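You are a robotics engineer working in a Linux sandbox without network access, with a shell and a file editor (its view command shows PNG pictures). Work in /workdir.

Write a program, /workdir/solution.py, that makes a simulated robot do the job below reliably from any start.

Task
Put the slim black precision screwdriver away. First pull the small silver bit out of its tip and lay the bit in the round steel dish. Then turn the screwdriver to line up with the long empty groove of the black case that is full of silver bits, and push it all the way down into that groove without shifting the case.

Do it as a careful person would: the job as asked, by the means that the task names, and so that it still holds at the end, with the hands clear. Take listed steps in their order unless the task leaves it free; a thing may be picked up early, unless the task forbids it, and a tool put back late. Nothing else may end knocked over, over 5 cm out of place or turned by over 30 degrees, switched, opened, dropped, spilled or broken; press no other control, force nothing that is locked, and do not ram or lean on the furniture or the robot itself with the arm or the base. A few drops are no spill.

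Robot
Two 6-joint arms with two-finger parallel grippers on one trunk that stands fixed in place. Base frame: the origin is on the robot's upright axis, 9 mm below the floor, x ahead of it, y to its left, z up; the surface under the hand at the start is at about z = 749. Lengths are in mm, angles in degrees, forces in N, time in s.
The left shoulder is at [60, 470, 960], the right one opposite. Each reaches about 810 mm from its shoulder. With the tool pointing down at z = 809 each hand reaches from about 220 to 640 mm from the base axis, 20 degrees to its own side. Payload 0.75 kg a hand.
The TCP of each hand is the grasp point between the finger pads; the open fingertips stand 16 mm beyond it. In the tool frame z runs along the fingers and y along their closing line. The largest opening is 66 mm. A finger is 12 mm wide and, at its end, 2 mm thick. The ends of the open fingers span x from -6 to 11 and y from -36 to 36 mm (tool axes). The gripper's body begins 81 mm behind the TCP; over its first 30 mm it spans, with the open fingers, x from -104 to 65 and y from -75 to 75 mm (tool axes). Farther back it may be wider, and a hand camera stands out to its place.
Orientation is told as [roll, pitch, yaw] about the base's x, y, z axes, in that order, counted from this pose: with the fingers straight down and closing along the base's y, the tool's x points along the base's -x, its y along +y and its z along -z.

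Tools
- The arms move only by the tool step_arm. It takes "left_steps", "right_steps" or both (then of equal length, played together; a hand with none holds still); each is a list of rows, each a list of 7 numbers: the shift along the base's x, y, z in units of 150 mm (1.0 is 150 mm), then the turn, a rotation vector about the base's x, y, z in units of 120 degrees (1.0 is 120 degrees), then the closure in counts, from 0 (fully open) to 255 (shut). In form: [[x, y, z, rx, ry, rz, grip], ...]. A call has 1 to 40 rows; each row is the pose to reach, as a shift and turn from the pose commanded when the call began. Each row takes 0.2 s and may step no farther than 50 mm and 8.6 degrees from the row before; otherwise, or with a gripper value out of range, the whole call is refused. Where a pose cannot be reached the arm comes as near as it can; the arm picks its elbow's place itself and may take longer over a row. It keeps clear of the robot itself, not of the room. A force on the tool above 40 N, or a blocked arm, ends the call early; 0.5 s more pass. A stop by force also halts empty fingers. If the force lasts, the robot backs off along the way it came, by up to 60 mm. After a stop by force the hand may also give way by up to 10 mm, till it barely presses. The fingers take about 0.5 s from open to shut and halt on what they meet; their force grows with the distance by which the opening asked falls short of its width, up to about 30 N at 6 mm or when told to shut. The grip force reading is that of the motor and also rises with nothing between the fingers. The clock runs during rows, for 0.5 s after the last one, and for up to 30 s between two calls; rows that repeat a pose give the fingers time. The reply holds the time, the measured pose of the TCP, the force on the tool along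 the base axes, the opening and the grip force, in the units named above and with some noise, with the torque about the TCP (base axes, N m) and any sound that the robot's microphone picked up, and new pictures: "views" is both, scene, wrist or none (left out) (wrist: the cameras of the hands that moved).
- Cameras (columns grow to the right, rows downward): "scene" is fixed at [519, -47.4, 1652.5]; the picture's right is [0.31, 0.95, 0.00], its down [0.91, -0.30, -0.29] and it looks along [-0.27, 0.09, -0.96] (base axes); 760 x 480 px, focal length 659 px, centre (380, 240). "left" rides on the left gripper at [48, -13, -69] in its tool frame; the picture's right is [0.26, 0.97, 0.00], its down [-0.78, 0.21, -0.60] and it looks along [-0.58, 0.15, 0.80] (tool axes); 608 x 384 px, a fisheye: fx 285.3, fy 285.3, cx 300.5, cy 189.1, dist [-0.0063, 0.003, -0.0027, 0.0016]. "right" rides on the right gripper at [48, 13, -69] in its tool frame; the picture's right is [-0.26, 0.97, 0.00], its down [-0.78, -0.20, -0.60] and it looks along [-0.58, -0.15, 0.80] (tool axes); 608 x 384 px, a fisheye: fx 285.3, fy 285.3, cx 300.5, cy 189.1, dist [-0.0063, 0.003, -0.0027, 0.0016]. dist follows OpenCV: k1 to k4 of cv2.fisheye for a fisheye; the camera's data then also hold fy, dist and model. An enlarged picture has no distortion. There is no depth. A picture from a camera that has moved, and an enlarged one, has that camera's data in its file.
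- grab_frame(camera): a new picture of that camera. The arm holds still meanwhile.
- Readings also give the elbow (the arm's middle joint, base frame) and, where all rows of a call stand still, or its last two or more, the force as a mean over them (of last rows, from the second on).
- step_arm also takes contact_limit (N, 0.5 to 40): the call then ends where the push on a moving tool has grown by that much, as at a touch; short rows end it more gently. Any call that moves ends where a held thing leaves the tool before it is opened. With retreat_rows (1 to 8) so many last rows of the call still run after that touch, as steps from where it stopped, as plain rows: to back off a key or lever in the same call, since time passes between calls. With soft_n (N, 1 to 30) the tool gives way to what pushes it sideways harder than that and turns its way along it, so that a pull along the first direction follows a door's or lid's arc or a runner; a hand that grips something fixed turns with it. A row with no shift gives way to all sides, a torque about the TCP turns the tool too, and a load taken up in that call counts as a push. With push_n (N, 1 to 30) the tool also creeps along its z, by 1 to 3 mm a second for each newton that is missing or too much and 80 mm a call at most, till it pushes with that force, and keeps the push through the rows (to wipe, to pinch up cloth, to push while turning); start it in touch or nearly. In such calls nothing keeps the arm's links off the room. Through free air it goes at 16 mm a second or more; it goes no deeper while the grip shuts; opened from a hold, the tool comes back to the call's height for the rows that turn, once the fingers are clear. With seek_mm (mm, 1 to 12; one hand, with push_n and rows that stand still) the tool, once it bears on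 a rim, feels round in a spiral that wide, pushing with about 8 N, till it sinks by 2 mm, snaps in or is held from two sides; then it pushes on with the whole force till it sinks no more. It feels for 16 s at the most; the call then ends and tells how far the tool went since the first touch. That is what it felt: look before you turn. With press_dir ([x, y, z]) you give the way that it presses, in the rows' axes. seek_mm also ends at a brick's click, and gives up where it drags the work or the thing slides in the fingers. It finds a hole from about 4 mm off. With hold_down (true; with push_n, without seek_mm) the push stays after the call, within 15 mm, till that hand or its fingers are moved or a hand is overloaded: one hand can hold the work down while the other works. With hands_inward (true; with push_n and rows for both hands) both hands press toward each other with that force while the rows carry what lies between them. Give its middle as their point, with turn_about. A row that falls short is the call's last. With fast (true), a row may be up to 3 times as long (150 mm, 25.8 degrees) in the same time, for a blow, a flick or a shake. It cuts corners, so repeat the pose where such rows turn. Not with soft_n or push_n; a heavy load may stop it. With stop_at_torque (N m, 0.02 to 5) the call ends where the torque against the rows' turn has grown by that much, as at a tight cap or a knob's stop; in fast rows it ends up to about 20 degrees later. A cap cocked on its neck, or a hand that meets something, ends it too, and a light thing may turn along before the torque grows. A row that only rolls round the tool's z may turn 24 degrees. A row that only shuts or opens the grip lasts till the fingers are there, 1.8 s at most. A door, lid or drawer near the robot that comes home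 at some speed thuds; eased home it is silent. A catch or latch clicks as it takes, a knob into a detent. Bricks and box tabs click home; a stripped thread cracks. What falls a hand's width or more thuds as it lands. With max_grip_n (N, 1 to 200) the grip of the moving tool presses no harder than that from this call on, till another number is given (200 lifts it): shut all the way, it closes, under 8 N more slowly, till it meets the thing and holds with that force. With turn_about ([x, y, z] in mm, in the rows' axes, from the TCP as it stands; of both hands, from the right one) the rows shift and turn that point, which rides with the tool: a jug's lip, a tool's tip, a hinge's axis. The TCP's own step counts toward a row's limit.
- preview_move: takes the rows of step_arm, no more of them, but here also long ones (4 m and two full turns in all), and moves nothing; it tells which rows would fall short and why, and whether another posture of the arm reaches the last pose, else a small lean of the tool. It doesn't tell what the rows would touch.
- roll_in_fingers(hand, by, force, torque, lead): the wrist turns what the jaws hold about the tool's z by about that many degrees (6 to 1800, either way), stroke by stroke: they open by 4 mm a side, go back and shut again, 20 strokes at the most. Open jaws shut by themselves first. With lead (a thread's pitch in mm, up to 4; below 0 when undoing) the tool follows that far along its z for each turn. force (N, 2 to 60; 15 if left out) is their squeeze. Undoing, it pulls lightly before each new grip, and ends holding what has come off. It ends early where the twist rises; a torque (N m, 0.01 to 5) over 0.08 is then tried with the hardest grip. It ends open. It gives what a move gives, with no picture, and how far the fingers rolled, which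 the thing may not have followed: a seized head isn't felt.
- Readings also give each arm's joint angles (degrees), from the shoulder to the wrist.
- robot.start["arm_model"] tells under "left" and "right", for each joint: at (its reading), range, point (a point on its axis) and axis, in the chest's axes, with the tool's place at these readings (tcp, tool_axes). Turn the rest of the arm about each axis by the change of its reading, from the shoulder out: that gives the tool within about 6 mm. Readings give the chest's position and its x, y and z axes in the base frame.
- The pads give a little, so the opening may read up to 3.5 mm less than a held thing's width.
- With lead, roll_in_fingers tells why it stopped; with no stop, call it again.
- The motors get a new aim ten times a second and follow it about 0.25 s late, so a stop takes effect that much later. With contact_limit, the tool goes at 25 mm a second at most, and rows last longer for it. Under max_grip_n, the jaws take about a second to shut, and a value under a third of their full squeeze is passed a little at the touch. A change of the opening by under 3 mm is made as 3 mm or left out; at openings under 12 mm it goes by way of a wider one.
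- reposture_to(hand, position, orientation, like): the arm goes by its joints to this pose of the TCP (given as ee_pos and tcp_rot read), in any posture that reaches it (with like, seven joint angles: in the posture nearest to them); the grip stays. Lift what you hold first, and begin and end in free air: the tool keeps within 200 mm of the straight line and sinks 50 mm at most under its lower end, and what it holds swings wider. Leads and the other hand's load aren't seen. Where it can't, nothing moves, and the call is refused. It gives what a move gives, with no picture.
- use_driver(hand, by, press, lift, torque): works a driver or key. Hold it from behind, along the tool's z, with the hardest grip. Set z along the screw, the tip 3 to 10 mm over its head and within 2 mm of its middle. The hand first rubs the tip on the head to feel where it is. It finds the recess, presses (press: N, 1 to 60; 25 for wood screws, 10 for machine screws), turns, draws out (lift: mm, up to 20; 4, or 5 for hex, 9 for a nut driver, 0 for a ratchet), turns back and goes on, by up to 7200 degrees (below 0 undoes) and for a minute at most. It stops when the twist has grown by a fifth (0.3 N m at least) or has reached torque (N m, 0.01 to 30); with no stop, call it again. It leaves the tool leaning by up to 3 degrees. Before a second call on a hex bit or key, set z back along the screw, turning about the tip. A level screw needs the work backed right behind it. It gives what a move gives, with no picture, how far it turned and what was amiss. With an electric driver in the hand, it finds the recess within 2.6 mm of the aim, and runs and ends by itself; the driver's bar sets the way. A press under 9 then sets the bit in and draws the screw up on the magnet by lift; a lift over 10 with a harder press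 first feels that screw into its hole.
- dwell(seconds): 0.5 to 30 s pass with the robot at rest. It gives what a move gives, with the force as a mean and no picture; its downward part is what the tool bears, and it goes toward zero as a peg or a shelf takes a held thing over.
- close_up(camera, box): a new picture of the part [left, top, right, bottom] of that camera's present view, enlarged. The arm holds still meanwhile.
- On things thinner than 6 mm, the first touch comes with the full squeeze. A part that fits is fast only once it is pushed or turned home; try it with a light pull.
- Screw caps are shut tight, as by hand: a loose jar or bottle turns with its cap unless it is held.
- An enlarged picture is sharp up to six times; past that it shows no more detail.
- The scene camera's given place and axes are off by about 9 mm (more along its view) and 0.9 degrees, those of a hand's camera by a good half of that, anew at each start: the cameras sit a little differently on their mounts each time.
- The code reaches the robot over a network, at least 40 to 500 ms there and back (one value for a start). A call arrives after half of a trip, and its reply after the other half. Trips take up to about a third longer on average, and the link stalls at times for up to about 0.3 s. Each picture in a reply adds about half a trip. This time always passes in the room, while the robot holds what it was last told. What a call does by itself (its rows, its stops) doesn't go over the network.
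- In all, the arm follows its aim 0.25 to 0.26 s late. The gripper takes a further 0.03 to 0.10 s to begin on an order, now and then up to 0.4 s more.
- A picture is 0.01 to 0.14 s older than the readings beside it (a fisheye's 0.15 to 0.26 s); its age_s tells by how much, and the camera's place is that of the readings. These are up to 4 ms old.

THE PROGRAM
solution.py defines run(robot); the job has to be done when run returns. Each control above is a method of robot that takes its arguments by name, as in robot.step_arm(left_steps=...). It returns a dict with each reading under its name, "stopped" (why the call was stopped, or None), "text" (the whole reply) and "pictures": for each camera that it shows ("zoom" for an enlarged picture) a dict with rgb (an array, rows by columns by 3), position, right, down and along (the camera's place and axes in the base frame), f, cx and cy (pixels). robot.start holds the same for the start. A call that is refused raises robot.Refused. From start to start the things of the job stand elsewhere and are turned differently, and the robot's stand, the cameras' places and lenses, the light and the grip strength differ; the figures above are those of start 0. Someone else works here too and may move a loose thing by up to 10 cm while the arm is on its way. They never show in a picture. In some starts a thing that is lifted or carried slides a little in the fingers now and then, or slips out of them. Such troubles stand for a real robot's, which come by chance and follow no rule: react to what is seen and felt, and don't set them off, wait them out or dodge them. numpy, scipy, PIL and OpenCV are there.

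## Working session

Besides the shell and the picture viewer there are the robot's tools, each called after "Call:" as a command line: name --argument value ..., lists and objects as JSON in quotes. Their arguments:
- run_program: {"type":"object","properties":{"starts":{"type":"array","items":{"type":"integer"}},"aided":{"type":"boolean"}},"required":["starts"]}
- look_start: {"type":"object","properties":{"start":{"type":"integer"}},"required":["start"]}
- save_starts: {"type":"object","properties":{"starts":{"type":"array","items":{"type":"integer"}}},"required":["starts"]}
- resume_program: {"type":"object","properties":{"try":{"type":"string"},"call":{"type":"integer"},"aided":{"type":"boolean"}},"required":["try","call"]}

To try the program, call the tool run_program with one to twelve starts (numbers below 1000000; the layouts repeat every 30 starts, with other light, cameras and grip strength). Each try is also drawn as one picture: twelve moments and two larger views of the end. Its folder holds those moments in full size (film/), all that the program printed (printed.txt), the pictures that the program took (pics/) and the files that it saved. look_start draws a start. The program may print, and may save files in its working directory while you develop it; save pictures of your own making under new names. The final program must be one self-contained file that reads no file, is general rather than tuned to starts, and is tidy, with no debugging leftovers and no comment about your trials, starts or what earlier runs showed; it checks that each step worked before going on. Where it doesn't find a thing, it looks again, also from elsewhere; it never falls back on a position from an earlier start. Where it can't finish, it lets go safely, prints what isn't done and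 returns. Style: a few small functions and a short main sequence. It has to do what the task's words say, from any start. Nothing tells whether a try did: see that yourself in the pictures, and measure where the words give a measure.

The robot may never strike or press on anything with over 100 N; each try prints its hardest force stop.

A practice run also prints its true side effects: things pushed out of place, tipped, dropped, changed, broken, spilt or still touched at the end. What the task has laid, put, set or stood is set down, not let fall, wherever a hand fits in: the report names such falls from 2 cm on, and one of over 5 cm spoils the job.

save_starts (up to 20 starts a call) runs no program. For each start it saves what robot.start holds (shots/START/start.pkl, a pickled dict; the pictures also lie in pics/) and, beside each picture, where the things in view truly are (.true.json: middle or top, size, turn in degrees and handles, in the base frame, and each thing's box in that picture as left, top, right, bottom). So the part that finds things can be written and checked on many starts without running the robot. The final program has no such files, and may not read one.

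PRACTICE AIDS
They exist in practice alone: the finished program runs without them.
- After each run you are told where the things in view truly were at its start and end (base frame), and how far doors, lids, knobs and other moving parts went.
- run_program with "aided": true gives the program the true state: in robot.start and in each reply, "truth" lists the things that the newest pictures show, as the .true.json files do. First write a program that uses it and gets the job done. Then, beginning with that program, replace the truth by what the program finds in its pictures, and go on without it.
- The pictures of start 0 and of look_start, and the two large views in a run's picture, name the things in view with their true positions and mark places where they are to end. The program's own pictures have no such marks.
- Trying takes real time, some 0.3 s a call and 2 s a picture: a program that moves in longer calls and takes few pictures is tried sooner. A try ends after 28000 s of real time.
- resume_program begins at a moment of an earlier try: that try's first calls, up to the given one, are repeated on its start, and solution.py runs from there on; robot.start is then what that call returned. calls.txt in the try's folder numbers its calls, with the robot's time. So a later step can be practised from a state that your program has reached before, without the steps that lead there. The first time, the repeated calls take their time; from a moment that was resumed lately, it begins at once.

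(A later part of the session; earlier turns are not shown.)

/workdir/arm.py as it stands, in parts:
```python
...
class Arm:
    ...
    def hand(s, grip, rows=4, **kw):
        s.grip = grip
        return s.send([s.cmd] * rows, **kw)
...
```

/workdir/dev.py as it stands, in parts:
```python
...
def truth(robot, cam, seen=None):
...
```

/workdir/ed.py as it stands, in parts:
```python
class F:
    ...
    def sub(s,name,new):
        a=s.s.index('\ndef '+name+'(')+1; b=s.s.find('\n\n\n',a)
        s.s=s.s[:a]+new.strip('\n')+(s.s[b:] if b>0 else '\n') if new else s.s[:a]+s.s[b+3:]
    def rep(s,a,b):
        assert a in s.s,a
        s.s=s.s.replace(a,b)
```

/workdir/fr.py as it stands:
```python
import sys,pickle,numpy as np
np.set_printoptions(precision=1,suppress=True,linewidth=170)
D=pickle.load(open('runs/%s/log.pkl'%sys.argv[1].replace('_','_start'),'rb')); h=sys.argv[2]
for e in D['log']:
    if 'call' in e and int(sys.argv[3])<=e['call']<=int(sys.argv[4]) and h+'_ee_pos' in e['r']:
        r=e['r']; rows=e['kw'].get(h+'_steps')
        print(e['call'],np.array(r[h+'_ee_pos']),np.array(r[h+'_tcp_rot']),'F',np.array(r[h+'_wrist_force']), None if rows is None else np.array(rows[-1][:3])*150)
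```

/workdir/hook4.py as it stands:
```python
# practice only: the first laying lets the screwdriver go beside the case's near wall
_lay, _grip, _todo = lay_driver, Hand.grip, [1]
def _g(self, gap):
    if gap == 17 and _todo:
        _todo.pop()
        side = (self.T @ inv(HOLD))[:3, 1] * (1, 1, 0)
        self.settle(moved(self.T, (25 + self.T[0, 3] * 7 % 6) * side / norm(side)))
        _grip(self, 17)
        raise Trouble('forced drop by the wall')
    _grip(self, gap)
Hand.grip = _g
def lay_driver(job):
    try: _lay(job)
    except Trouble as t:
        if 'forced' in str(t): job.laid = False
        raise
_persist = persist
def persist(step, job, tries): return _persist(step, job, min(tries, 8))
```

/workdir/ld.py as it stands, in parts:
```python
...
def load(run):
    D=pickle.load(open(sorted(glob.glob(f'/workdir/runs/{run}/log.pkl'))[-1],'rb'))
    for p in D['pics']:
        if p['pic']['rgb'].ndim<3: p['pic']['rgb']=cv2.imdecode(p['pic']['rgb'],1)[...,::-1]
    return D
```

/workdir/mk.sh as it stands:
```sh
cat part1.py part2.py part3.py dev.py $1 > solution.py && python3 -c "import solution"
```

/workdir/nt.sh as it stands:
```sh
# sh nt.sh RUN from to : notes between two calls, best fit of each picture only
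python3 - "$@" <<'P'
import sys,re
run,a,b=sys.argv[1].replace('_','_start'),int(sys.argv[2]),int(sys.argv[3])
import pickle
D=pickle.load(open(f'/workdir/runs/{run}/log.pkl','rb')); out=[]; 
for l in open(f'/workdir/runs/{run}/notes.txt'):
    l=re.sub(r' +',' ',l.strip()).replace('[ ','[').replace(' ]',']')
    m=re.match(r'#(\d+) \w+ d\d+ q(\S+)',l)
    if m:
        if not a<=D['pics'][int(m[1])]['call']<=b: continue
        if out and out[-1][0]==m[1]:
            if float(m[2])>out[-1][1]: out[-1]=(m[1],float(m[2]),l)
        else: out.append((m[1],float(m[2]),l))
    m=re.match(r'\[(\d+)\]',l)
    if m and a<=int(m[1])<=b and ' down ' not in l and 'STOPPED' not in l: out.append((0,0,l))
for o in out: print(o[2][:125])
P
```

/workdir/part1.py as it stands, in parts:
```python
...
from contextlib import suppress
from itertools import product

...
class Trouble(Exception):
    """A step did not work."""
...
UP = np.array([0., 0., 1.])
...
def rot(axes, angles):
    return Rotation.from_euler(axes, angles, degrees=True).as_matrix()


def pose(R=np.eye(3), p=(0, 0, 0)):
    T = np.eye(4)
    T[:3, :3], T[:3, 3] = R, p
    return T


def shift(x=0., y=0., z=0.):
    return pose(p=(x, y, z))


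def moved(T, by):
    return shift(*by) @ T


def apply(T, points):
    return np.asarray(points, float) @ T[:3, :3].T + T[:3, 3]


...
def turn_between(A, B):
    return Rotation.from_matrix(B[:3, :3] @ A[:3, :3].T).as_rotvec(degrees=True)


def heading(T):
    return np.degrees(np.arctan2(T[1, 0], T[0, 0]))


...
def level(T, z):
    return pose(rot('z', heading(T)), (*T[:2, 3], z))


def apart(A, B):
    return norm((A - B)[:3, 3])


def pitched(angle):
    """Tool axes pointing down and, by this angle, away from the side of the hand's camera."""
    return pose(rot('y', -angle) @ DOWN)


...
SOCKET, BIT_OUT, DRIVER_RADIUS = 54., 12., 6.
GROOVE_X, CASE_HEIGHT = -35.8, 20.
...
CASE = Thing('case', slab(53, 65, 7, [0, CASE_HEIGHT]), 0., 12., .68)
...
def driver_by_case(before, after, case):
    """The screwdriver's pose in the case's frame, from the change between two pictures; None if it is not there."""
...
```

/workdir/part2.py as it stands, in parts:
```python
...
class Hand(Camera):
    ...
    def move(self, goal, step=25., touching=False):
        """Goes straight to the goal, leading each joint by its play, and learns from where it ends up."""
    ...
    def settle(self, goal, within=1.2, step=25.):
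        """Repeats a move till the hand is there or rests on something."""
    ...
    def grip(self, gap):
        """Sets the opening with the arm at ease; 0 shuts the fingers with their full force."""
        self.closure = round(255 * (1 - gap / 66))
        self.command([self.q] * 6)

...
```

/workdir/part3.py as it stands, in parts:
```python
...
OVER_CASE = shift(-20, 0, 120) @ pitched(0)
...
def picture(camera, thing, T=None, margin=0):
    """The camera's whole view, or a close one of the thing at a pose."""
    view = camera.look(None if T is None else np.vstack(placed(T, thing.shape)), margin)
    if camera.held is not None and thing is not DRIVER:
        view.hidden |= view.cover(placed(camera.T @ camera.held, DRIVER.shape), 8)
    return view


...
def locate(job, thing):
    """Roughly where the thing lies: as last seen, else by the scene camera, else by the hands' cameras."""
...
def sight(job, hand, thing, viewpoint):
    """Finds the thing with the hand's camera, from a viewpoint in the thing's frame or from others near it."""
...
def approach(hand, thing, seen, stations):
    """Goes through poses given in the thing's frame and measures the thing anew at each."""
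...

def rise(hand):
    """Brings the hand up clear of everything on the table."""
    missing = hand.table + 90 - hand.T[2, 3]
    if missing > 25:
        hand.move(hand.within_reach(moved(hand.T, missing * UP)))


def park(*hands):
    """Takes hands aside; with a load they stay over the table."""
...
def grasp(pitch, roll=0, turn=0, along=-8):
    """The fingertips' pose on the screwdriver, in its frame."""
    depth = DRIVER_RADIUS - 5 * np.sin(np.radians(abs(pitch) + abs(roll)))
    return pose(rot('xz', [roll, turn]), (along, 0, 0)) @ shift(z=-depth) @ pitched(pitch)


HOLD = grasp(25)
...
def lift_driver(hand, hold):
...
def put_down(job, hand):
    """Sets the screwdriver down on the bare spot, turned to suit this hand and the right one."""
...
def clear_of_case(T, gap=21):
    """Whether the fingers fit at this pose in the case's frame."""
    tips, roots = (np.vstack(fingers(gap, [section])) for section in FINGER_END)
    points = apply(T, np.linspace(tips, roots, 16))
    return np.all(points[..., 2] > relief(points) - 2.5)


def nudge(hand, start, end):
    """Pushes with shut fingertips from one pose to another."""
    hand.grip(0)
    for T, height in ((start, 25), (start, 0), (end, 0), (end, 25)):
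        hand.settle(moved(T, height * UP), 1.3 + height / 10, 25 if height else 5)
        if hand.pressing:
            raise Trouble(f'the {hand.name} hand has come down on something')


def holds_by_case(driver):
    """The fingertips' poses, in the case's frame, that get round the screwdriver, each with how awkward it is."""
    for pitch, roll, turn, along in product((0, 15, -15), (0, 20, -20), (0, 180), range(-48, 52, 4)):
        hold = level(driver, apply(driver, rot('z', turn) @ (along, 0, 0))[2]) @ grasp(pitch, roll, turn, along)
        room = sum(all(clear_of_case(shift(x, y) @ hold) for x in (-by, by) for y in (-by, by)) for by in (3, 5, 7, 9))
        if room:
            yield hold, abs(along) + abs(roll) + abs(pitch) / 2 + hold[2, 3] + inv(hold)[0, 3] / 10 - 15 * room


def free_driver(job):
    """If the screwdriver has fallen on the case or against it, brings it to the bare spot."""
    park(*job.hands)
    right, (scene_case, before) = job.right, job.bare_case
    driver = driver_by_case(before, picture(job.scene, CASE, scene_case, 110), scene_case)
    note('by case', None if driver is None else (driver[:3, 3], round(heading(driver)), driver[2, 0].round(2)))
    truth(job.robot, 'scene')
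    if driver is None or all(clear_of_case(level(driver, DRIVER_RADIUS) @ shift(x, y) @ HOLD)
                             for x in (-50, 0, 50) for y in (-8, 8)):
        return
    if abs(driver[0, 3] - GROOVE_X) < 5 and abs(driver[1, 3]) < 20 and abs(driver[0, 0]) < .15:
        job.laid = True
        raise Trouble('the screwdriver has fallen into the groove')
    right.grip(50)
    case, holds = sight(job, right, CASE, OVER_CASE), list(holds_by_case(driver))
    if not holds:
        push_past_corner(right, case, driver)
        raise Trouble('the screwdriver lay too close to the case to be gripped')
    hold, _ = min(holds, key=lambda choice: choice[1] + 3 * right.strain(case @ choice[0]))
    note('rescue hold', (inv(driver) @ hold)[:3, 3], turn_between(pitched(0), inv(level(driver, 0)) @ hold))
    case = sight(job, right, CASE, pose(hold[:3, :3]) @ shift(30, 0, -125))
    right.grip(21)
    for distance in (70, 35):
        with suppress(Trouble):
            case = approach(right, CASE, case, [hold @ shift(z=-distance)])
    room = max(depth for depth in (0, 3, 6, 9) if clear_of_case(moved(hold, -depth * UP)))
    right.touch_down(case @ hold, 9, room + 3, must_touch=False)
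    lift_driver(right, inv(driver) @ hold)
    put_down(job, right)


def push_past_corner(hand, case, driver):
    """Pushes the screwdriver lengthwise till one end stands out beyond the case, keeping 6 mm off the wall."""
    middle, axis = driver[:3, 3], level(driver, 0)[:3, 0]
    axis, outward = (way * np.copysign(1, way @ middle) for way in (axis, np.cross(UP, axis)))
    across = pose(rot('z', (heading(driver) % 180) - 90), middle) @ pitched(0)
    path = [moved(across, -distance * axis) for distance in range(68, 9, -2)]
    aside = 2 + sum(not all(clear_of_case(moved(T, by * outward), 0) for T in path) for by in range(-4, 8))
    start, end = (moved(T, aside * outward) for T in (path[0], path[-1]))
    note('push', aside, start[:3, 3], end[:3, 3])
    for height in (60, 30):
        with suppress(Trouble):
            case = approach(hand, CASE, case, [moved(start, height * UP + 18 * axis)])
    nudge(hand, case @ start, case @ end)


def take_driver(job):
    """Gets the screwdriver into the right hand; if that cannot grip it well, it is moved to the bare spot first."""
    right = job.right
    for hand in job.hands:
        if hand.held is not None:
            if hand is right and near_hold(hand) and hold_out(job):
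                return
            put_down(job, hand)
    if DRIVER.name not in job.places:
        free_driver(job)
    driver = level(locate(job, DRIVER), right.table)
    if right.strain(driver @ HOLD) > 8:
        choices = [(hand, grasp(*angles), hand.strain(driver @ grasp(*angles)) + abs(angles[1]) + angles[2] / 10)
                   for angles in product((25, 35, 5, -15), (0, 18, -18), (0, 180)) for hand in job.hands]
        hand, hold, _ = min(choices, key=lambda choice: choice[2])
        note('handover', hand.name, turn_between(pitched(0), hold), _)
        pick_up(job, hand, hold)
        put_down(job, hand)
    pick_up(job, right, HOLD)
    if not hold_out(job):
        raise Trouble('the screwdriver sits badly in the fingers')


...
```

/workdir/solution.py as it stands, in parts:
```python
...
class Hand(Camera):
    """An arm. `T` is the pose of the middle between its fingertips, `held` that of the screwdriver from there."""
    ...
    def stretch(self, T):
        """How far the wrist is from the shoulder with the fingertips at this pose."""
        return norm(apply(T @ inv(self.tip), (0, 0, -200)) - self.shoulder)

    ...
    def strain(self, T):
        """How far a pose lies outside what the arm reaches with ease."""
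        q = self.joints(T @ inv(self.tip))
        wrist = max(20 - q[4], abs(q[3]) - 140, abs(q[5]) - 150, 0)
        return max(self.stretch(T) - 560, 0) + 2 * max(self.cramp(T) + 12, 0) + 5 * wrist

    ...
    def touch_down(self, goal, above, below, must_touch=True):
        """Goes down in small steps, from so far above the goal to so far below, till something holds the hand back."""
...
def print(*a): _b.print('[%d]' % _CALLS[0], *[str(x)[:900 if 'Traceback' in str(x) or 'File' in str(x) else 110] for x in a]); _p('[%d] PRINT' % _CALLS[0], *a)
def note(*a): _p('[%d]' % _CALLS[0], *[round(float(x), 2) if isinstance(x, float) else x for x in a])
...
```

```bash
cd /workdir && cat ed.py && cat > e6.py <<'EOF'
from ed import F
with F('part1.py') as f:
    f.rep('from itertools import product', 'from itertools import product, takewhile')
with F('part3.py') as f:
    f.sub('holds_by_case', '''def leeway(T, ways, gap=21):
    """How far, up to 9 mm, the fingers may stray in each of these ways and still be clear of the case."""
    def clear(by):
        return all(clear_of_case(moved(T, np.multiply(by, way)), gap) for way in ways)

    return max(takewhile(clear, (0, 3, 5, 7, 9)), default=0)


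def holds_by_case(driver):
    """The fingertips' poses, in the case's frame, that get round the screwdriver, each with how awkward it is."""
    for pitch, roll, turn, along in product((0, 15, -15), (0, 20, -20), (0, 180), range(-48, 52, 4)):
        hold = level(driver, apply(driver, rot('z', turn) @ (along, 0, 0))[2]) @ grasp(pitch, roll, turn, along)
        room = leeway(hold, list(product((-1, 1), (-1, 1), (0,))))
        if room:
            yield hold, abs(along) + abs(roll) + abs(pitch) / 2 + hold[2, 3] + inv(hold)[0, 3] / 10 - 7.5 * room


def pushes_by_case(driver):
    """Where lengthwise pushes on the screwdriver start and end, 6 mm off the wall, each with how awkward it is."""
    middle, axis = driver[:3, 3], level(driver, 0)[:3, 0]
    outward = np.cross(UP, axis) * np.copysign(1, np.cross(UP, axis) @ middle)
    for way, lean in product((axis, -axis), (0, 12, 24)):
        across = pose(rot('z', (heading(driver) % 180) - 90), middle) @ pitched(lean)
        path = [moved(across, -distance * way) for distance in range(68, 9, -2)]
        aside = 2 + sum(not all(clear_of_case(moved(T, by * outward), 0) for T in path) for by in range(-4, 8))
        yield moved(path[0], aside * outward), moved(path[-1], aside * outward), lean + 5 * aside - way @ middle
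''')
    f.sub('push_past_corner', '''def push_past_corner(hand, case, driver):
    """Pushes the screwdriver along the wall till one end stands out beyond the case."""
    start, end, _ = min(pushes_by_case(driver), key=lambda push: push[2] + 2 * hand.strain(case @ push[0]))
    note('push', start[:3, 3], end[:3, 3], turn_between(pitched(0), start))
    for height in (60, 30):
        with suppress(Trouble):
            case = approach(hand, CASE, case, [moved(start, height * UP + .3 * (end - start)[:3, 3])])
    nudge(hand, case @ start, case @ end)
''')
    f.rep('''    room = max(depth for depth in (0, 3, 6, 9) if clear_of_case(moved(hold, -depth * UP)))
    right.touch_down(case @ hold, 9, room + 3, must_touch=False)''', '''    right.touch_down(case @ hold, 9, leeway(hold, [-UP]) + 3, must_touch=False)''')
    f.rep('def leeway(T, ways, gap=21):', 'def leeway(T, ways):')
    f.rep('np.multiply(by, way)), gap)', 'np.multiply(by, way)))')
EOF
python3 e6.py && sh mk.sh hook4.py && ls shots | head -80 | tr '\n' ' ' && cat > t32.py <<'EOF'
import pickle, json, glob, numpy as np
from solution import *
class R: pass
for s in range(30):
    try: st = pickle.load(open(f'shots/{s}/start.pkl','rb'))
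    except Exception: continue
    r = R(); r.start = st; h = Hand(r, 'right')
    ts = []
    for f in glob.glob(f'shots/{s}/**/*.true.json', recursive=True):
        j = json.load(open(f)); ts += j if isinstance(j, list) else j.get('things', [])
    g = [t for t in ts if t['name']=='bit case groove'][0]
    case = pose(rot('z', (g['yaw']+90) % 180 - 90), g['top']) @ shift(-GROOVE_X, 0, -7)
    out = []
    for y in (-15, 15):
        d = pose(rot('z', 89), (-61, y, 6))
        a, b, c = min(pushes_by_case(d), key=lambda p: p[2] + 2*h.strain(case @ p[0]))
        d2 = moved(d, (b-a)[:3,3]*46/58)
        hold, _ = min(holds_by_case(d2), key=lambda c: c[1] + 3*h.strain(case @ c[0]))
        out += [a[:2,3].round(), turn_between(pitched(0), a)[1].round(), round(h.stretch(case @ a)), round(h.stretch(case @ hold)), leeway(hold, list(product((-1, 1), (-1, 1), (0,)))), '|']
    import builtins; builtins.print(s, g['top'][:2], *out)
EOF
python3 t32.py
```

```text
class F:
    def __init__(s,n): s.n=n; s.s=open(n).read()
    def __enter__(s): return s
    def __exit__(s,*a):
        if a[0] is None: open(s.n,'w').write(s.s)
    def sub(s,name,new):
        a=s.s.index('\ndef '+name+'(')+1; b=s.s.find('\n\n\n',a)
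        s.s=s.s[:a]+new.strip('\n')+(s.s[b:] if b>0 else '\n') if new else s.s[:a]+s.s[b+3:]
    def rep(s,a,b):
        assert a in s.s,a
        s.s=s.s.replace(a,b)
0 1 10 11 12 13 14 15 16 17 18 19 2 20 21 22 23 24 25 26 27 28 29 3 30 31 32 33 34 35 36 37 38 39 4 5 6 7 8 9 0 [362.0, -120.0] [-66.  53.] 0.0 497 379 9 | [-67. -53.] 0.0 401 481 9 |
1 [380.0, -135.0] [-66.  53.] 0.0 500 379 9 | [-67. -53.] 0.0 402 532 9 |
2 [386.0, -60.0] [-66.  53.] 0.0 559 440 9 | [-67. -53.] 0.0 462 542 9 |
3 [416.0, -119.0] [-66.  53.] 0.0 531 419 9 | [-67. -53.] 0.0 439 516 9 |
4 [358.0, -162.0] [-66.  53.] 0.0 466 344 9 | [-67. -53.] 0.0 367 498 9 |
5 [360.0, -142.0] [-66.  53.] 0.0 485 360 9 | [-67. -53.] 0.0 384 517 9 |
6 [384.0, -89.0] [-66.  53.] 0.0 541 415 9 | [-67. -53.] 0.0 440 524 9 |
7 [364.0, -114.0] [-66.  53.] 0.0 508 383 9 | [-67. -53.] 0.0 407 540 9 |
8 [345.0, -143.0] [-66.  53.] 0.0 476 349 9 | [-67. -53.] 0.0 374 509 9 |
9 [369.0, -110.0] [-66.  53.] 0.0 515 390 9 | [-67. -53.] 0.0 414 547 9 |
10 [381.0, -158.0] [-66.  53.] 0.0 483 364 9 | [-67. -53.] 0.0 386 515 9 |
11 [341.0, -113.0] [-66.  53.] 0.0 496 369 9 | [-67. -53.] 0.0 394 528 9 |
12 [391.0, -136.0] [-66.  53.] 0.0 508 386 9 | [-67. -53.] 0.0 409 540 9 |
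13 [397.0, -145.0] [-66.  53.] 0.0 506 384 9 | [-67. -53.] 0.0 407 538 9 |
14 [428.0, -99.0] [-66.  53.] 0.0 560 438 9 | [-67. -53.] 0.0 461 543 9 |
15 [429.0, -163.0] [-66.  53.] 0.0 513 398 9 | [-67. -53.] 0.0 419 497 9 |
16 [351.0, -37.0] [-66.  53.] 0.0 563 437 9 | [-67. -53.] 0.0 461 545 9 |
17 [401.0, -52.0] [-65.  53.] -12.0 561 456 9 | [-67. -53.] 0.0 478 559 9 |
18 [426.0, -8.0] [-67. -83.] 0.0 502 625 5 | [-67. -53.] 0.0 528 578 7 |
19 [381.0, -21.0] [-64.  53.] -24.0 564 468 9 | [-67. -53.] 0.0 491 550 9 |
20 [387.0, -171.0] [-66.  53.] 0.0 479 359 9 | [-67. -53.] 0.0 382 511 9 |
21 [368.0, -130.0] [-66.  53.] 0.0 498 374 9 | [-67. -53.] 0.0 398 530 9 |
22 [339.0, -90.0] [-66.  53.] 0.0 516 386 9 | [-67. -53.] 0.0 412 548 9 |
23 [379.0, -34.0] [-65.  53.] -12.0 563 456 9 | [-67. -53.] 0.0 479 560 9 |
24 [349.0, -74.0] [-66.  53.] 0.0 530 405 9 | [-67. -53.] 0.0 430 563 9 |
25 [397.0, -177.0] [-66.  53.] 0.0 482 363 9 | [-67. -53.] 0.0 385 514 9 |
26 [400.0, -58.0] [-65.  53.] -12.0 551 451 9 | [-67. -53.] 0.0 473 551 9 |
27 [437.0, -124.0] [-66.  53.] 0.0 546 429 9 | [-67. -53.] 0.0 450 530 9 |
28 [436.0, -58.0] [-64.  53.] -24.0 566 474 9 | [-67. -53.] 0.0 496 553 9 |
29 [355.0, -112.0] [-66.  53.] 0.0 505 379 9 | [-67. -53.] 0.0 403 537 9 |
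```

```bash
cd /workdir && cat > e7.py <<'EOF'
from ed import F
with F('part3.py') as f:
    f.rep('''    start, end, _ = min(pushes_by_case(driver), key=lambda push: push[2] + 2 * hand.strain(case @ push[0]))
''', '''    start, end, _ = min(pushes_by_case(driver), key=lambda push: push[2] + 4 * max(hand.stretch(case @ push[0]), 580))
''')
    f.rep("product((axis, -axis), (0, 12, 24))", "product((axis, -axis), (0, 12, 24, 36))")
EOF
python3 e7.py && sh mk.sh hook4.py && python3 t32.py | awk '$1==17||$1==18||$1==19||$1==23||$1==26||$1==28'
```

```text
17 [401.0, -52.0] [-65.  53.] -12.0 561 456 9 | [-67. -53.] 0.0 478 559 9 |
18 [426.0, -8.0] [-67. -83.] 0.0 502 625 5 | [-67. -53.] 0.0 528 578 7 |
19 [381.0, -21.0] [-64.  53.] -24.0 564 468 9 | [-67. -53.] 0.0 491 550 9 |
23 [379.0, -34.0] [-65.  53.] -12.0 563 456 9 | [-67. -53.] 0.0 479 560 9 |
26 [400.0, -58.0] [-65.  53.] -12.0 551 451 9 | [-67. -53.] 0.0 473 551 9 |
28 [436.0, -58.0] [-64.  53.] -24.0 566 474 9 | [-67. -53.] 0.0 496 553 9 |
```

```bash
cd /workdir && cat > e8.py <<'EOF'
from ed import F
with F('part3.py') as f:
    f.rep("product((axis, -axis), (0, 12, 24, 36))", "product((axis, -axis), (0, 12, 24))")
    f.sub('push_past_corner', '')
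    f.sub('free_driver', '''def push_past_corner(job, case, driver):
    """Pushes the screwdriver along the wall till one end stands out beyond the case."""
    hand, start, end = easiest((hand, start, end, cost + 2 * (hand.strain(case @ start) + hand.strain(case @ end)))
                               for start, end, cost in pushes_by_case(driver) for hand in reversed(job.hands))
    note('push', hand.name, start[:3, 3], end[:3, 3], turn_between(pitched(0), start))
    hand.grip(50)
    case = sight(job, hand, CASE, OVER_CASE)
    for height in (60, 30):
        with suppress(Trouble):
            case = approach(hand, CASE, case, [moved(start, height * UP + .3 * (end - start)[:3, 3])])
    nudge(hand, case @ start, case @ end)


def pick_up_by_case(job, hand, hold, driver):
    """Goes by the case's outline, since the screwdriver does not show against it."""
    hand.grip(50)
    sight(job, hand, CASE, OVER_CASE)
    case = sight(job, hand, CASE, pose(hold[:3, :3]) @ shift(30, 0, -125))
    hand.grip(21)
    for distance in (70, 35):
        with suppress(Trouble):
            case = approach(hand, CASE, case, [hold @ shift(z=-distance)])
    hand.touch_down(case @ hold, 9, leeway(hold, [-UP]) + 3, must_touch=False)
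    lift_driver(hand, inv(driver) @ hold)


def free_driver(job):
    """If the screwdriver has fallen on the case or against it, brings it to the bare spot."""
    park(*job.hands)
    case, before = job.bare_case
    driver = driver_by_case(before, picture(job.scene, CASE, case, 110), case)
    note('by case', None if driver is None else (driver[:3, 3], round(heading(driver)), driver[2, 0].round(2)))
    truth(job.robot, 'scene')
    if driver is None or all(clear_of_case(level(driver, DRIVER_RADIUS) @ shift(x, y) @ HOLD)
                             for x in (-50, 0, 50) for y in (-8, 8)):
        return
    if abs(driver[0, 3] - GROOVE_X) < 5 and abs(driver[1, 3]) < 20 and abs(driver[0, 0]) < .15:
        job.laid = True
        raise Trouble('the screwdriver has fallen into the groove')
    case = level(locate(job, CASE), job.right.table)
    holds = [(hand, hold, cost + 3 * hand.strain(case @ hold))
             for hold, cost in holds_by_case(driver) for hand in reversed(job.hands)]
    if not holds:
        push_past_corner(job, case, driver)
        raise Trouble('the screwdriver lay too close to the case to be gripped')
    hand, hold = easiest(holds)
    note('rescue hold', hand.name, (inv(driver) @ hold)[:3, 3], turn_between(pitched(0), inv(level(driver, 0)) @ hold))
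    pick_up_by_case(job, hand, hold, driver)
    put_down(job, hand)
''')
    f.rep('''        choices = [(hand, grasp(*angles), hand.strain(driver @ grasp(*angles)) + abs(angles[1]) + angles[2] / 10)
                   for angles in product((25, 35, 5, -15), (0, 18, -18), (0, 180)) for hand in job.hands]
        hand, hold, _ = min(choices, key=lambda choice: choice[2])
        note('handover', hand.name, turn_between(pitched(0), hold), _)
''', '''        holds = [(grasp(pitch, roll, turn), abs(roll) + turn / 10)
                 for pitch, roll, turn in product((25, 35, 5, -15), (0, 18, -18), (0, 180))]
        hand, hold = easiest((hand, T, cost + hand.strain(driver @ T)) for T, cost in holds for hand in job.hands)
        note('handover', hand.name, turn_between(pitched(0), hold))
''')
    f.rep('''def rise(hand):
''', '''def easiest(choices):
    """Of choices that each end with a cost, the cheapest without its cost."""
    return min(choices, key=lambda choice: choice[-1])[:-1]


def rise(hand):
''')
EOF
python3 e8.py && sh mk.sh hook4.py && awk 'length>120' part3.py | grep -v 'note(' 
```

```text
(no output)
```

Call:
run_program --starts '[115,118,138,79]' --aided true

```text
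start 115: the program ran to its end; ended at 465 s after 316 calls; force stops 0; side effects: none; picture: runs/047_start115/film.png
truly, at the start (base frame, mm): precision screwdriver middle [504.0, -41.0, 754.0], turned 0.0 degrees; steel parts dish middle [372.0, 215.0, 763.0], turned -76.0 degrees; bit case groove top [397.0, -177.0, 755.0], turned 159.0 degrees; nut socket bit middle [439.0, -248.0, 769.0], turned 160.0 degrees; nut socket bit middle [453.0, -253.0, 769.0], turned 160.0 degrees; nut socket bit middle [426.0, -243.0, 769.0], turned 160.0 degrees; nut socket bit middle [412.0, -238.0, 769.0], turned 160.0 degrees; nut socket bit middle [399.0, -233.0, 769.0], turned 160.0 degrees; thick hex bit middle [443.0, -238.0, 769.0], turned 160.0 degrees; thick hex bit middle [457.0, -243.0, 769.0], turned 160.0 degrees; thick hex bit middle [430.0, -233.0, 769.0], turned 160.0 degrees; thick hex bit middle [416.0, -228.0, 769.0], turned 160.0 degrees; thin hex bit middle [447.0, -228.0, 769.0], turned 160.0 degrees; thin hex bit middle [461.0, -233.0, 769.0], turned 160.0 degrees; thin hex bit middle [433.0, -223.0, 769.0], turned 160.0 degrees; thick hex bit middle [402.0, -223.0, 769.0], turned 160.0 degrees
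truly, at the end (base frame, mm): precision screwdriver middle [400.0, -181.0, 761.0], turned -110.0 degrees; steel parts dish middle [371.0, 215.0, 763.0], turned -76.0 degrees; bit case groove top [400.0, -180.0, 755.0], turned 159.0 degrees; nut socket bit middle [402.0, -236.0, 769.0], turned 159.0 degrees; nut socket bit middle [415.0, -241.0, 769.0], turned 160.0 degrees; nut socket bit middle [429.0, -246.0, 769.0], turned 160.0 degrees; nut socket bit middle [442.0, -251.0, 769.0], turned 155.0 degrees; nut socket bit middle [456.0, -257.0, 769.0], turned 155.0 degrees; cross-head bit middle [373.0, 210.0, 764.0], turned -9.0 degrees; thick hex bit middle [419.0, -231.0, 769.0], turned 157.0 degrees; thick hex bit middle [432.0, -236.0, 769.0], turned 158.0 degrees; thick hex bit middle [446.0, -241.0, 769.0], turned 155.0 degrees; thin hex bit middle [409.0, -216.0, 769.0], turned 159.0 degrees; thin hex bit middle [423.0, -221.0, 769.0], turned 159.0 degrees; thick hex bit middle [460.0, -247.0, 769.0], turned 156.0 degrees; thin hex bit middle [437.0, -226.0, 769.0], turned 158.0 degrees
truly, parts that move: checker test button slides from 0 (shut) to 2 (open) mm: -0 at the start, -0 to -0 on the way, -0 at the end; kitchen scale tare button slides from 0 (shut) to 2 (open) mm: -0 at the start, -0 to -0 on the way, -0 at the end; charger start button slides from 0 (shut) to 2 (open) mm: -0 at the start, -0 to -0 on the way, -0 at the end
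[126] stow_driver: forced drop by the wall
[160] stow_driver: the right hand has come down on something
[193] stow_driver: the right hand missed the screwdriver

start 118: the program ran to its end; ended at 415 s after 307 calls; force stops 0; side effects: none; picture: runs/047_start118/film.png
truly, at the start (base frame, mm): precision screwdriver middle [526.0, 90.0, 740.0], turned 6.0 degrees; steel parts dish middle [382.0, 365.0, 748.0], turned -175.0 degrees; bit case groove top [436.0, -58.0, 741.0], turned 166.0 degrees; nut socket bit middle [443.0, -113.0, 755.0], turned 166.0 degrees; nut socket bit middle [457.0, -117.0, 755.0], turned 166.0 degrees; nut socket bit middle [472.0, -120.0, 755.0], turned 166.0 degrees; thick hex bit middle [446.0, -103.0, 755.0], turned 166.0 degrees; nut socket bit middle [486.0, -124.0, 755.0], turned 166.0 degrees; thick hex bit middle [460.0, -106.0, 755.0], turned 166.0 degrees; thick hex bit middle [474.0, -109.0, 755.0], turned 166.0 degrees; thin hex bit middle [449.0, -92.0, 755.0], turned 166.0 degrees; nut socket bit middle [500.0, -127.0, 755.0], turned 166.0 degrees; thin hex bit middle [463.0, -95.0, 755.0], turned 166.0 degrees; thick hex bit middle [488.0, -113.0, 755.0], turned 166.0 degrees; thin hex bit middle [477.0, -99.0, 755.0], turned 166.0 degrees; flat-tip bit middle [451.0, -81.0, 755.0], turned 166.0 degrees
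truly, at the end (base frame, mm): precision screwdriver middle [435.0, -58.0, 747.0], turned 167.0 degrees; steel parts dish middle [382.0, 365.0, 748.0], turned -175.0 degrees; bit case groove top [434.0, -58.0, 741.0], turned 167.0 degrees; cross-head bit middle [380.0, 360.0, 749.0], turned -170.0 degrees; motor driver board middle [621.0, 451.0, 739.0], turned 1.0 degrees
truly, parts that move: checker test button slides from 0 (shut) to 2 (open) mm: -0 at the start, -0 to -0 on the way, -0 at the end; charger start button slides from 0 (shut) to 2 (open) mm: -0 at the start, -0 to -0 on the way, -0 at the end; kitchen scale tare button slides from 0 (shut) to 2 (open) mm: -0 at the start, -0 to -0 on the way, -0 at the end
[181] stow_driver: forced drop by the wall

start 138: the program ran to its end; ended at 570 s after 380 calls; force stops 0; side effects: none; picture: runs/047_start138/film.png
truly, at the start (base frame, mm): precision screwdriver middle [503.0, 147.0, 737.0], turned 12.0 degrees; steel parts dish middle [494.0, 367.0, 746.0], turned 43.0 degrees; bit case groove top [426.0, -8.0, 738.0], turned 171.0 degrees; nut socket bit middle [439.0, -63.0, 752.0], turned 171.0 degrees; thick hex bit middle [441.0, -52.0, 752.0], turned 171.0 degrees; nut socket bit middle [454.0, -65.0, 752.0], turned 171.0 degrees; thin hex bit middle [443.0, -41.0, 752.0], turned 171.0 degrees; flat-tip bit middle [444.0, -30.0, 752.0], turned 171.0 degrees; thick hex bit middle [455.0, -54.0, 752.0], turned 171.0 degrees; pointed bit middle [446.0, -20.0, 752.0], turned 171.0 degrees; nut socket bit middle [468.0, -67.0, 752.0], turned 171.0 degrees; thin hex bit middle [457.0, -43.0, 752.0], turned 171.0 degrees; nut socket bit middle [447.0, -9.0, 752.0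], turned 171.0 degrees; thick hex bit middle [470.0, -56.0, 752.0], turned 171.0 degrees; pointed bit middle [460.0, -22.0, 752.0], turned 171.0 degrees; nut socket bit middle [462.0, -11.0, 752.0], turned 171.0 degrees
truly, at the end (base frame, mm): precision screwdriver middle [427.0, -9.0, 744.0], turned -9.0 degrees; steel parts dish middle [494.0, 367.0, 746.0], turned 43.0 degrees; bit case groove top [426.0, -8.0, 738.0], turned 171.0 degrees; motor driver board middle [564.0, 516.0, 736.0], turned 6.0 degrees; soldering iron stand middle [599.0, 610.0, 754.0], turned 6.0 degrees
truly, parts that move: checker test button slides from 0 (shut) to 2 (open) mm: -0 at the start, -0 to -0 on the way, -0 at the end; charger start button slides from 0 (shut) to 2 (open) mm: -0 at the start, -0 to -0 on the way, -0 at the end; kitchen scale tare button slides from 0 (shut) to 2 (open) mm: -0 at the start, -0 to -0 on the way, -0 at the end
[80] pull_bit: the right arm was stopped: stopped in row 7 (right hand): the held thing left the tool; the commande
[179] stow_driver: forced drop by the wall
[213] stow_driver: the screwdriver lay too close to the case to be gripped
[291] stow_driver: the right arm was stopped: stopped in row 4 (right hand): the held thing left the tool; the comma

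start 79: the program ran to its end; ended at 473 s after 322 calls; force stops 0; side effects: none; picture: runs/047_start79/film.png
truly, at the start (base frame, mm): precision screwdriver middle [457.0, 135.0, 741.0], turned 12.0 degrees; steel parts dish middle [269.0, 215.0, 749.0], turned -89.0 degrees; bit case groove top [381.0, -21.0, 741.0], turned 171.0 degrees; nut socket bit middle [394.0, -75.0, 756.0], turned 172.0 degrees; thick hex bit middle [395.0, -64.0, 756.0], turned 172.0 degrees; thin hex bit middle [397.0, -54.0, 756.0], turned 172.0 degrees; flat-tip bit middle [398.0, -43.0, 756.0], turned 172.0 degrees; nut socket bit middle [408.0, -77.0, 755.0], turned 172.0 degrees; pointed bit middle [400.0, -32.0, 756.0], turned 172.0 degrees; nut socket bit middle [402.0, -21.0, 755.0], turned 172.0 degrees; thick hex bit middle [410.0, -67.0, 756.0], turned 172.0 degrees; thin hex bit middle [411.0, -56.0, 756.0], turned 172.0 degrees; flat-tip bit middle [413.0, -45.0, 756.0], turned 172.0 degrees; thick hex bit middle [403.0, -11.0, 756.0], turned 172.0 degrees; pointed bit middle [414.0, -34.0, 756.0], turned 172.0 degrees; nut socket bit middle [416.0, -23.0, 755.0], turned 172.0 degrees
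truly, at the end (base frame, mm): precision screwdriver middle [382.0, -21.0, 748.0], turned 171.0 degrees; steel parts dish middle [269.0, 215.0, 749.0], turned -89.0 degrees; bit case groove top [382.0, -21.0, 741.0], turned 172.0 degrees; cross-head bit middle [269.0, 207.0, 750.0], turned -21.0 degrees
truly, parts that move: checker test button slides from 0 (shut) to 2 (open) mm: -0 at the start, -0 to -0 on the way, -0 at the end; charger start button slides from 0 (shut) to 2 (open) mm: -0 at the start, -0 to -0 on the way, -0 at the end
[152] stow_driver: forced drop by the wall
[188] stow_driver: the screwdriver lay too close to the case to be gripped
```

```bash
cd /workdir && sh nt.sh 047_115 126 240 | cut -c1-160; python3 fr.py 047_115 right 140 162
```

```text
[126] PRINT stow_driver: forced drop by the wall
[130] by case (array([-60.7, -4.3, 6.]), 92, np.float64(0.0))
[131] TRUE [-4.5 27.1 7.] 91 groove [396. -177. 160.]
[131] push right [-68.6 63.4 6.] [-66.1 5.5 6.] [0. 0. 2.5]
#41 case d12 q0.91 [442.8 -194. 740.7] [6.8 -2. -6.7] [-2.2 -3.3 0.6]
#42 case d13 q0.98 [444.3 -186.5 744.5] [1.5 7.6 3.8] [0.8 0.5 0.8]
#43 case d5 q0.97 [444. -186. 744.3] [-0.2 0.4 -0.3] [-0.4 -0.1 -0.]
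[165] by case (array([-5.3, -58.1, 26.]), -4, np.float64(0.0))
[166] TRUE [73.6 62.7 7.] 91 groove [396. -188. 164.]
[166] rescue hold right [-32. 0. -6.] [0. 0. -0.]
#46 case d12 q0.99 [443.2 -203.8 740.7] [-0.3 0.2 -6.6] [-2. -3.1 4.6]
#48 case d12 q0.96 [442.5 -203. 740.6] [-1. -5. -6.7] [-2.2 -3. -0.4]
#49 case d11 q0.80 [433.2 -199.1 742.3] [-9.4 3.9 -5.] [-0.5 0.8 0.4]
#50 case d6 q0.94 [431.2 -196.5 742.4] [-1.9 2.6 0.2] [0.6 0.1 0.2]
[193] PRINT stow_driver: the right hand missed the screwdriver
[197] by case (array([-101.6, 57.3, 6.]), 119, np.float64(0.0))
[198] TRUE [59.9 70.1 7.] 91 groove [400. -181. 159.]
[198] rescue hold right [-0. 0. -6.] [0. 0. 180.]
#53 case d12 q0.95 [444.2 -198.4 740.] [7.9 -6.9 -29.3] [-1.8 -2.9 0.4]
#55 case d12 q0.99 [441.9 -200.3 740.7] [1.4 3.7 -6.6] [-1. -2.7 5.1]
#56 case d15 q1.00 [443.7 -186.7 744.4] [1.8 13.7 3.6] [0.9 -0.6 0.6]
#57 case d6 q0.00 [443.7 -186.4 744.3] [0. 0.3 -0.1] [-0.4 -0.1 0.3]
140 [ 383.9 -125.6  823.3] [ -0.8  -3.9 -12.1] F [-1.  -0.3  3.5] [-2.1 -2.5 -2.1]
141 [ 384.5 -125.3  826.5] [ -1.1  -3.8 -12.1] F [-7.1 -8.4 -2.3] [ 4.3  4.7 12.7]
142 [ 384.7 -124.9  824.3] [ -0.7  -4.  -12.1] F [6.4 7.3 1.6] [-1.4 -1.5 -3.9]
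143 [ 382.7 -127.1  822.6] [ -1.2  -3.8 -12. ] F [ 3.3  2.6 -1. ] [-1.5 -1.8 -0.7]
144 [ 383.1 -126.6  822.6] [ -1.1  -3.8 -12. ] F [-2.6 -2.3 -1.4] [1.6 3.2 2.9]
146 [ 384.3 -121.7  796.4] [ -0.2  -3.1 -11. ] F [-7.7 -6.9  4.1] [  1.6   3.  -33.5]
147 [ 385.6 -120.4  800.8] [ -0.5  -3.  -11.4] F [-6.3 -7.1 -2. ] [ 2.4  3.1 11.8]
148 [ 386.  -120.6  799.3] [ -0.2  -3.2 -11.4] F [5.2 7.4 0.2] [-1.7 -3.3 -4.2]
150 [ 386.9 -121.   799.3] [ -0.3  -3.4 -11.3] F [ 1.5  1.6 -0.3] [0.9 1.7 1.4]
151 [ 388.7 -105.1  791.4] [ -0.7  -3.3 -11.4] F [ -9.9 -12.4   2.3] [  2.4  15.6 -14.6]
152 [ 391.8 -103.8  767.4] [ -0.6  -3.5 -11.2] F [-9.5 -9.8  4.1] [  3.7   0.9 -23.2]
153 [ 388.1 -107.7  765.5] [ -1.5  -3.1 -11.6] F [12.8 13.6 -6.9] [-2.6 -0.5 14.5]
154 [ 391.7 -103.3  768.8] [ -0.5  -3.6 -11.5] F [-0.4 -0.9 -7.1] [5.9 7.  5.4]
155 [ 389.  -105.5  765.8] [ -0.7  -3.3 -11. ] F [-1.4 -1.7 -3. ] [ -5.8  -6.4 -13.1]
156 [ 391.7 -102.5  768.3] [ -0.2  -3.6 -11.5] F [ 2.3  2.8 -1.8] [4.1 4.1 4.5]
157 [ 391.3 -104.   768.1] [ -0.7  -3.6 -11.5] F [ 5.6  7.5 -3.3] [-3.  -3.7 -2.4]
158 [ 380.5 -157.2  773.5] [ -0.2  -3.6 -11.7] F [10.  11.1 -6. ] [ -7.8 -53.7   9.7]
159 [ 380.3 -157.7  772.7] [  0.   -3.7 -11.2] F [-2.3  0.6 10.7] [ -7.3  -8.7 -22.1]
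160 [ 380.3 -157.8  772.7] [  0.   -3.7 -11.1] F [ 6.4  7.2 13.7] [-2.4 -3.6 -3.4]
161 [ 380.3 -157.9  772.7] [  0.   -3.7 -11. ] F [ 5.4  7.3 12.9] None
162 [ 379.7 -159.4  772.9] [ -0.3  -3.6 -10.9] F [3.4 4.9 3.9] [ 4.6  6.2 11.4]
```

```bash
cd /workdir && cat > e9.py <<'EOF'
from ed import F
with F('part3.py') as f:
    f.sub('nudge', '''def nudge(hand, start, end):
    """Pushes with shut fingertips from one pose to another, in short moves that each correct the one before."""
    hand.grip(0)
    hand.settle(moved(start, 25 * UP), 3)
    path = np.linspace(start, end, int(apart(start, end) / 7) + 1)
    for T in (moved(start, 16 * UP), moved(start, 8 * UP), *path, moved(path[-2], 25 * UP)):
        hand.move(T, 5)
        note('   nudge', (hand.T - T)[:3, 3], hand.force)
        if hand.pressing:
            raise Trouble(f'the {hand.name} hand has come down on something')
''')
    f.sub('pushes_by_case', '''def pushes_by_case(driver):
    """Where lengthwise pushes on the screwdriver start and end, 5 mm off the wall, each with how awkward it is."""
    middle, axis = driver[:3, 3], level(driver, 0)[:3, 0]
    outward = np.cross(UP, axis) * np.copysign(1, np.cross(UP, axis) @ middle)
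    for way, lean in product((axis, -axis), (0, 12, -12, 24)):
        across = pose(rot('z', (heading(driver) % 180) - 90), middle - 3 * UP) @ pitched(lean)
        path = [moved(across, -distance * way) for distance in range(76, 9, -2)]
        aside = 1 + sum(not all(clear_of_case(moved(T, by * outward), 0) for T in path) for by in range(-4, 8))
        yield moved(path[0], aside * outward), moved(path[-1], aside * outward), abs(lean) + 10 * aside - way @ middle
''')
EOF
python3 e9.py && sed -i 's/(25 + self.T\[0, 3\] \* 7 % 6)/(24 + self.T[0, 3] * 7 % 3)/' hook4.py && sh mk.sh hook4.py && awk 'length>120' part3.py | grep -v 'note(' 
```

```text
(no output)
```

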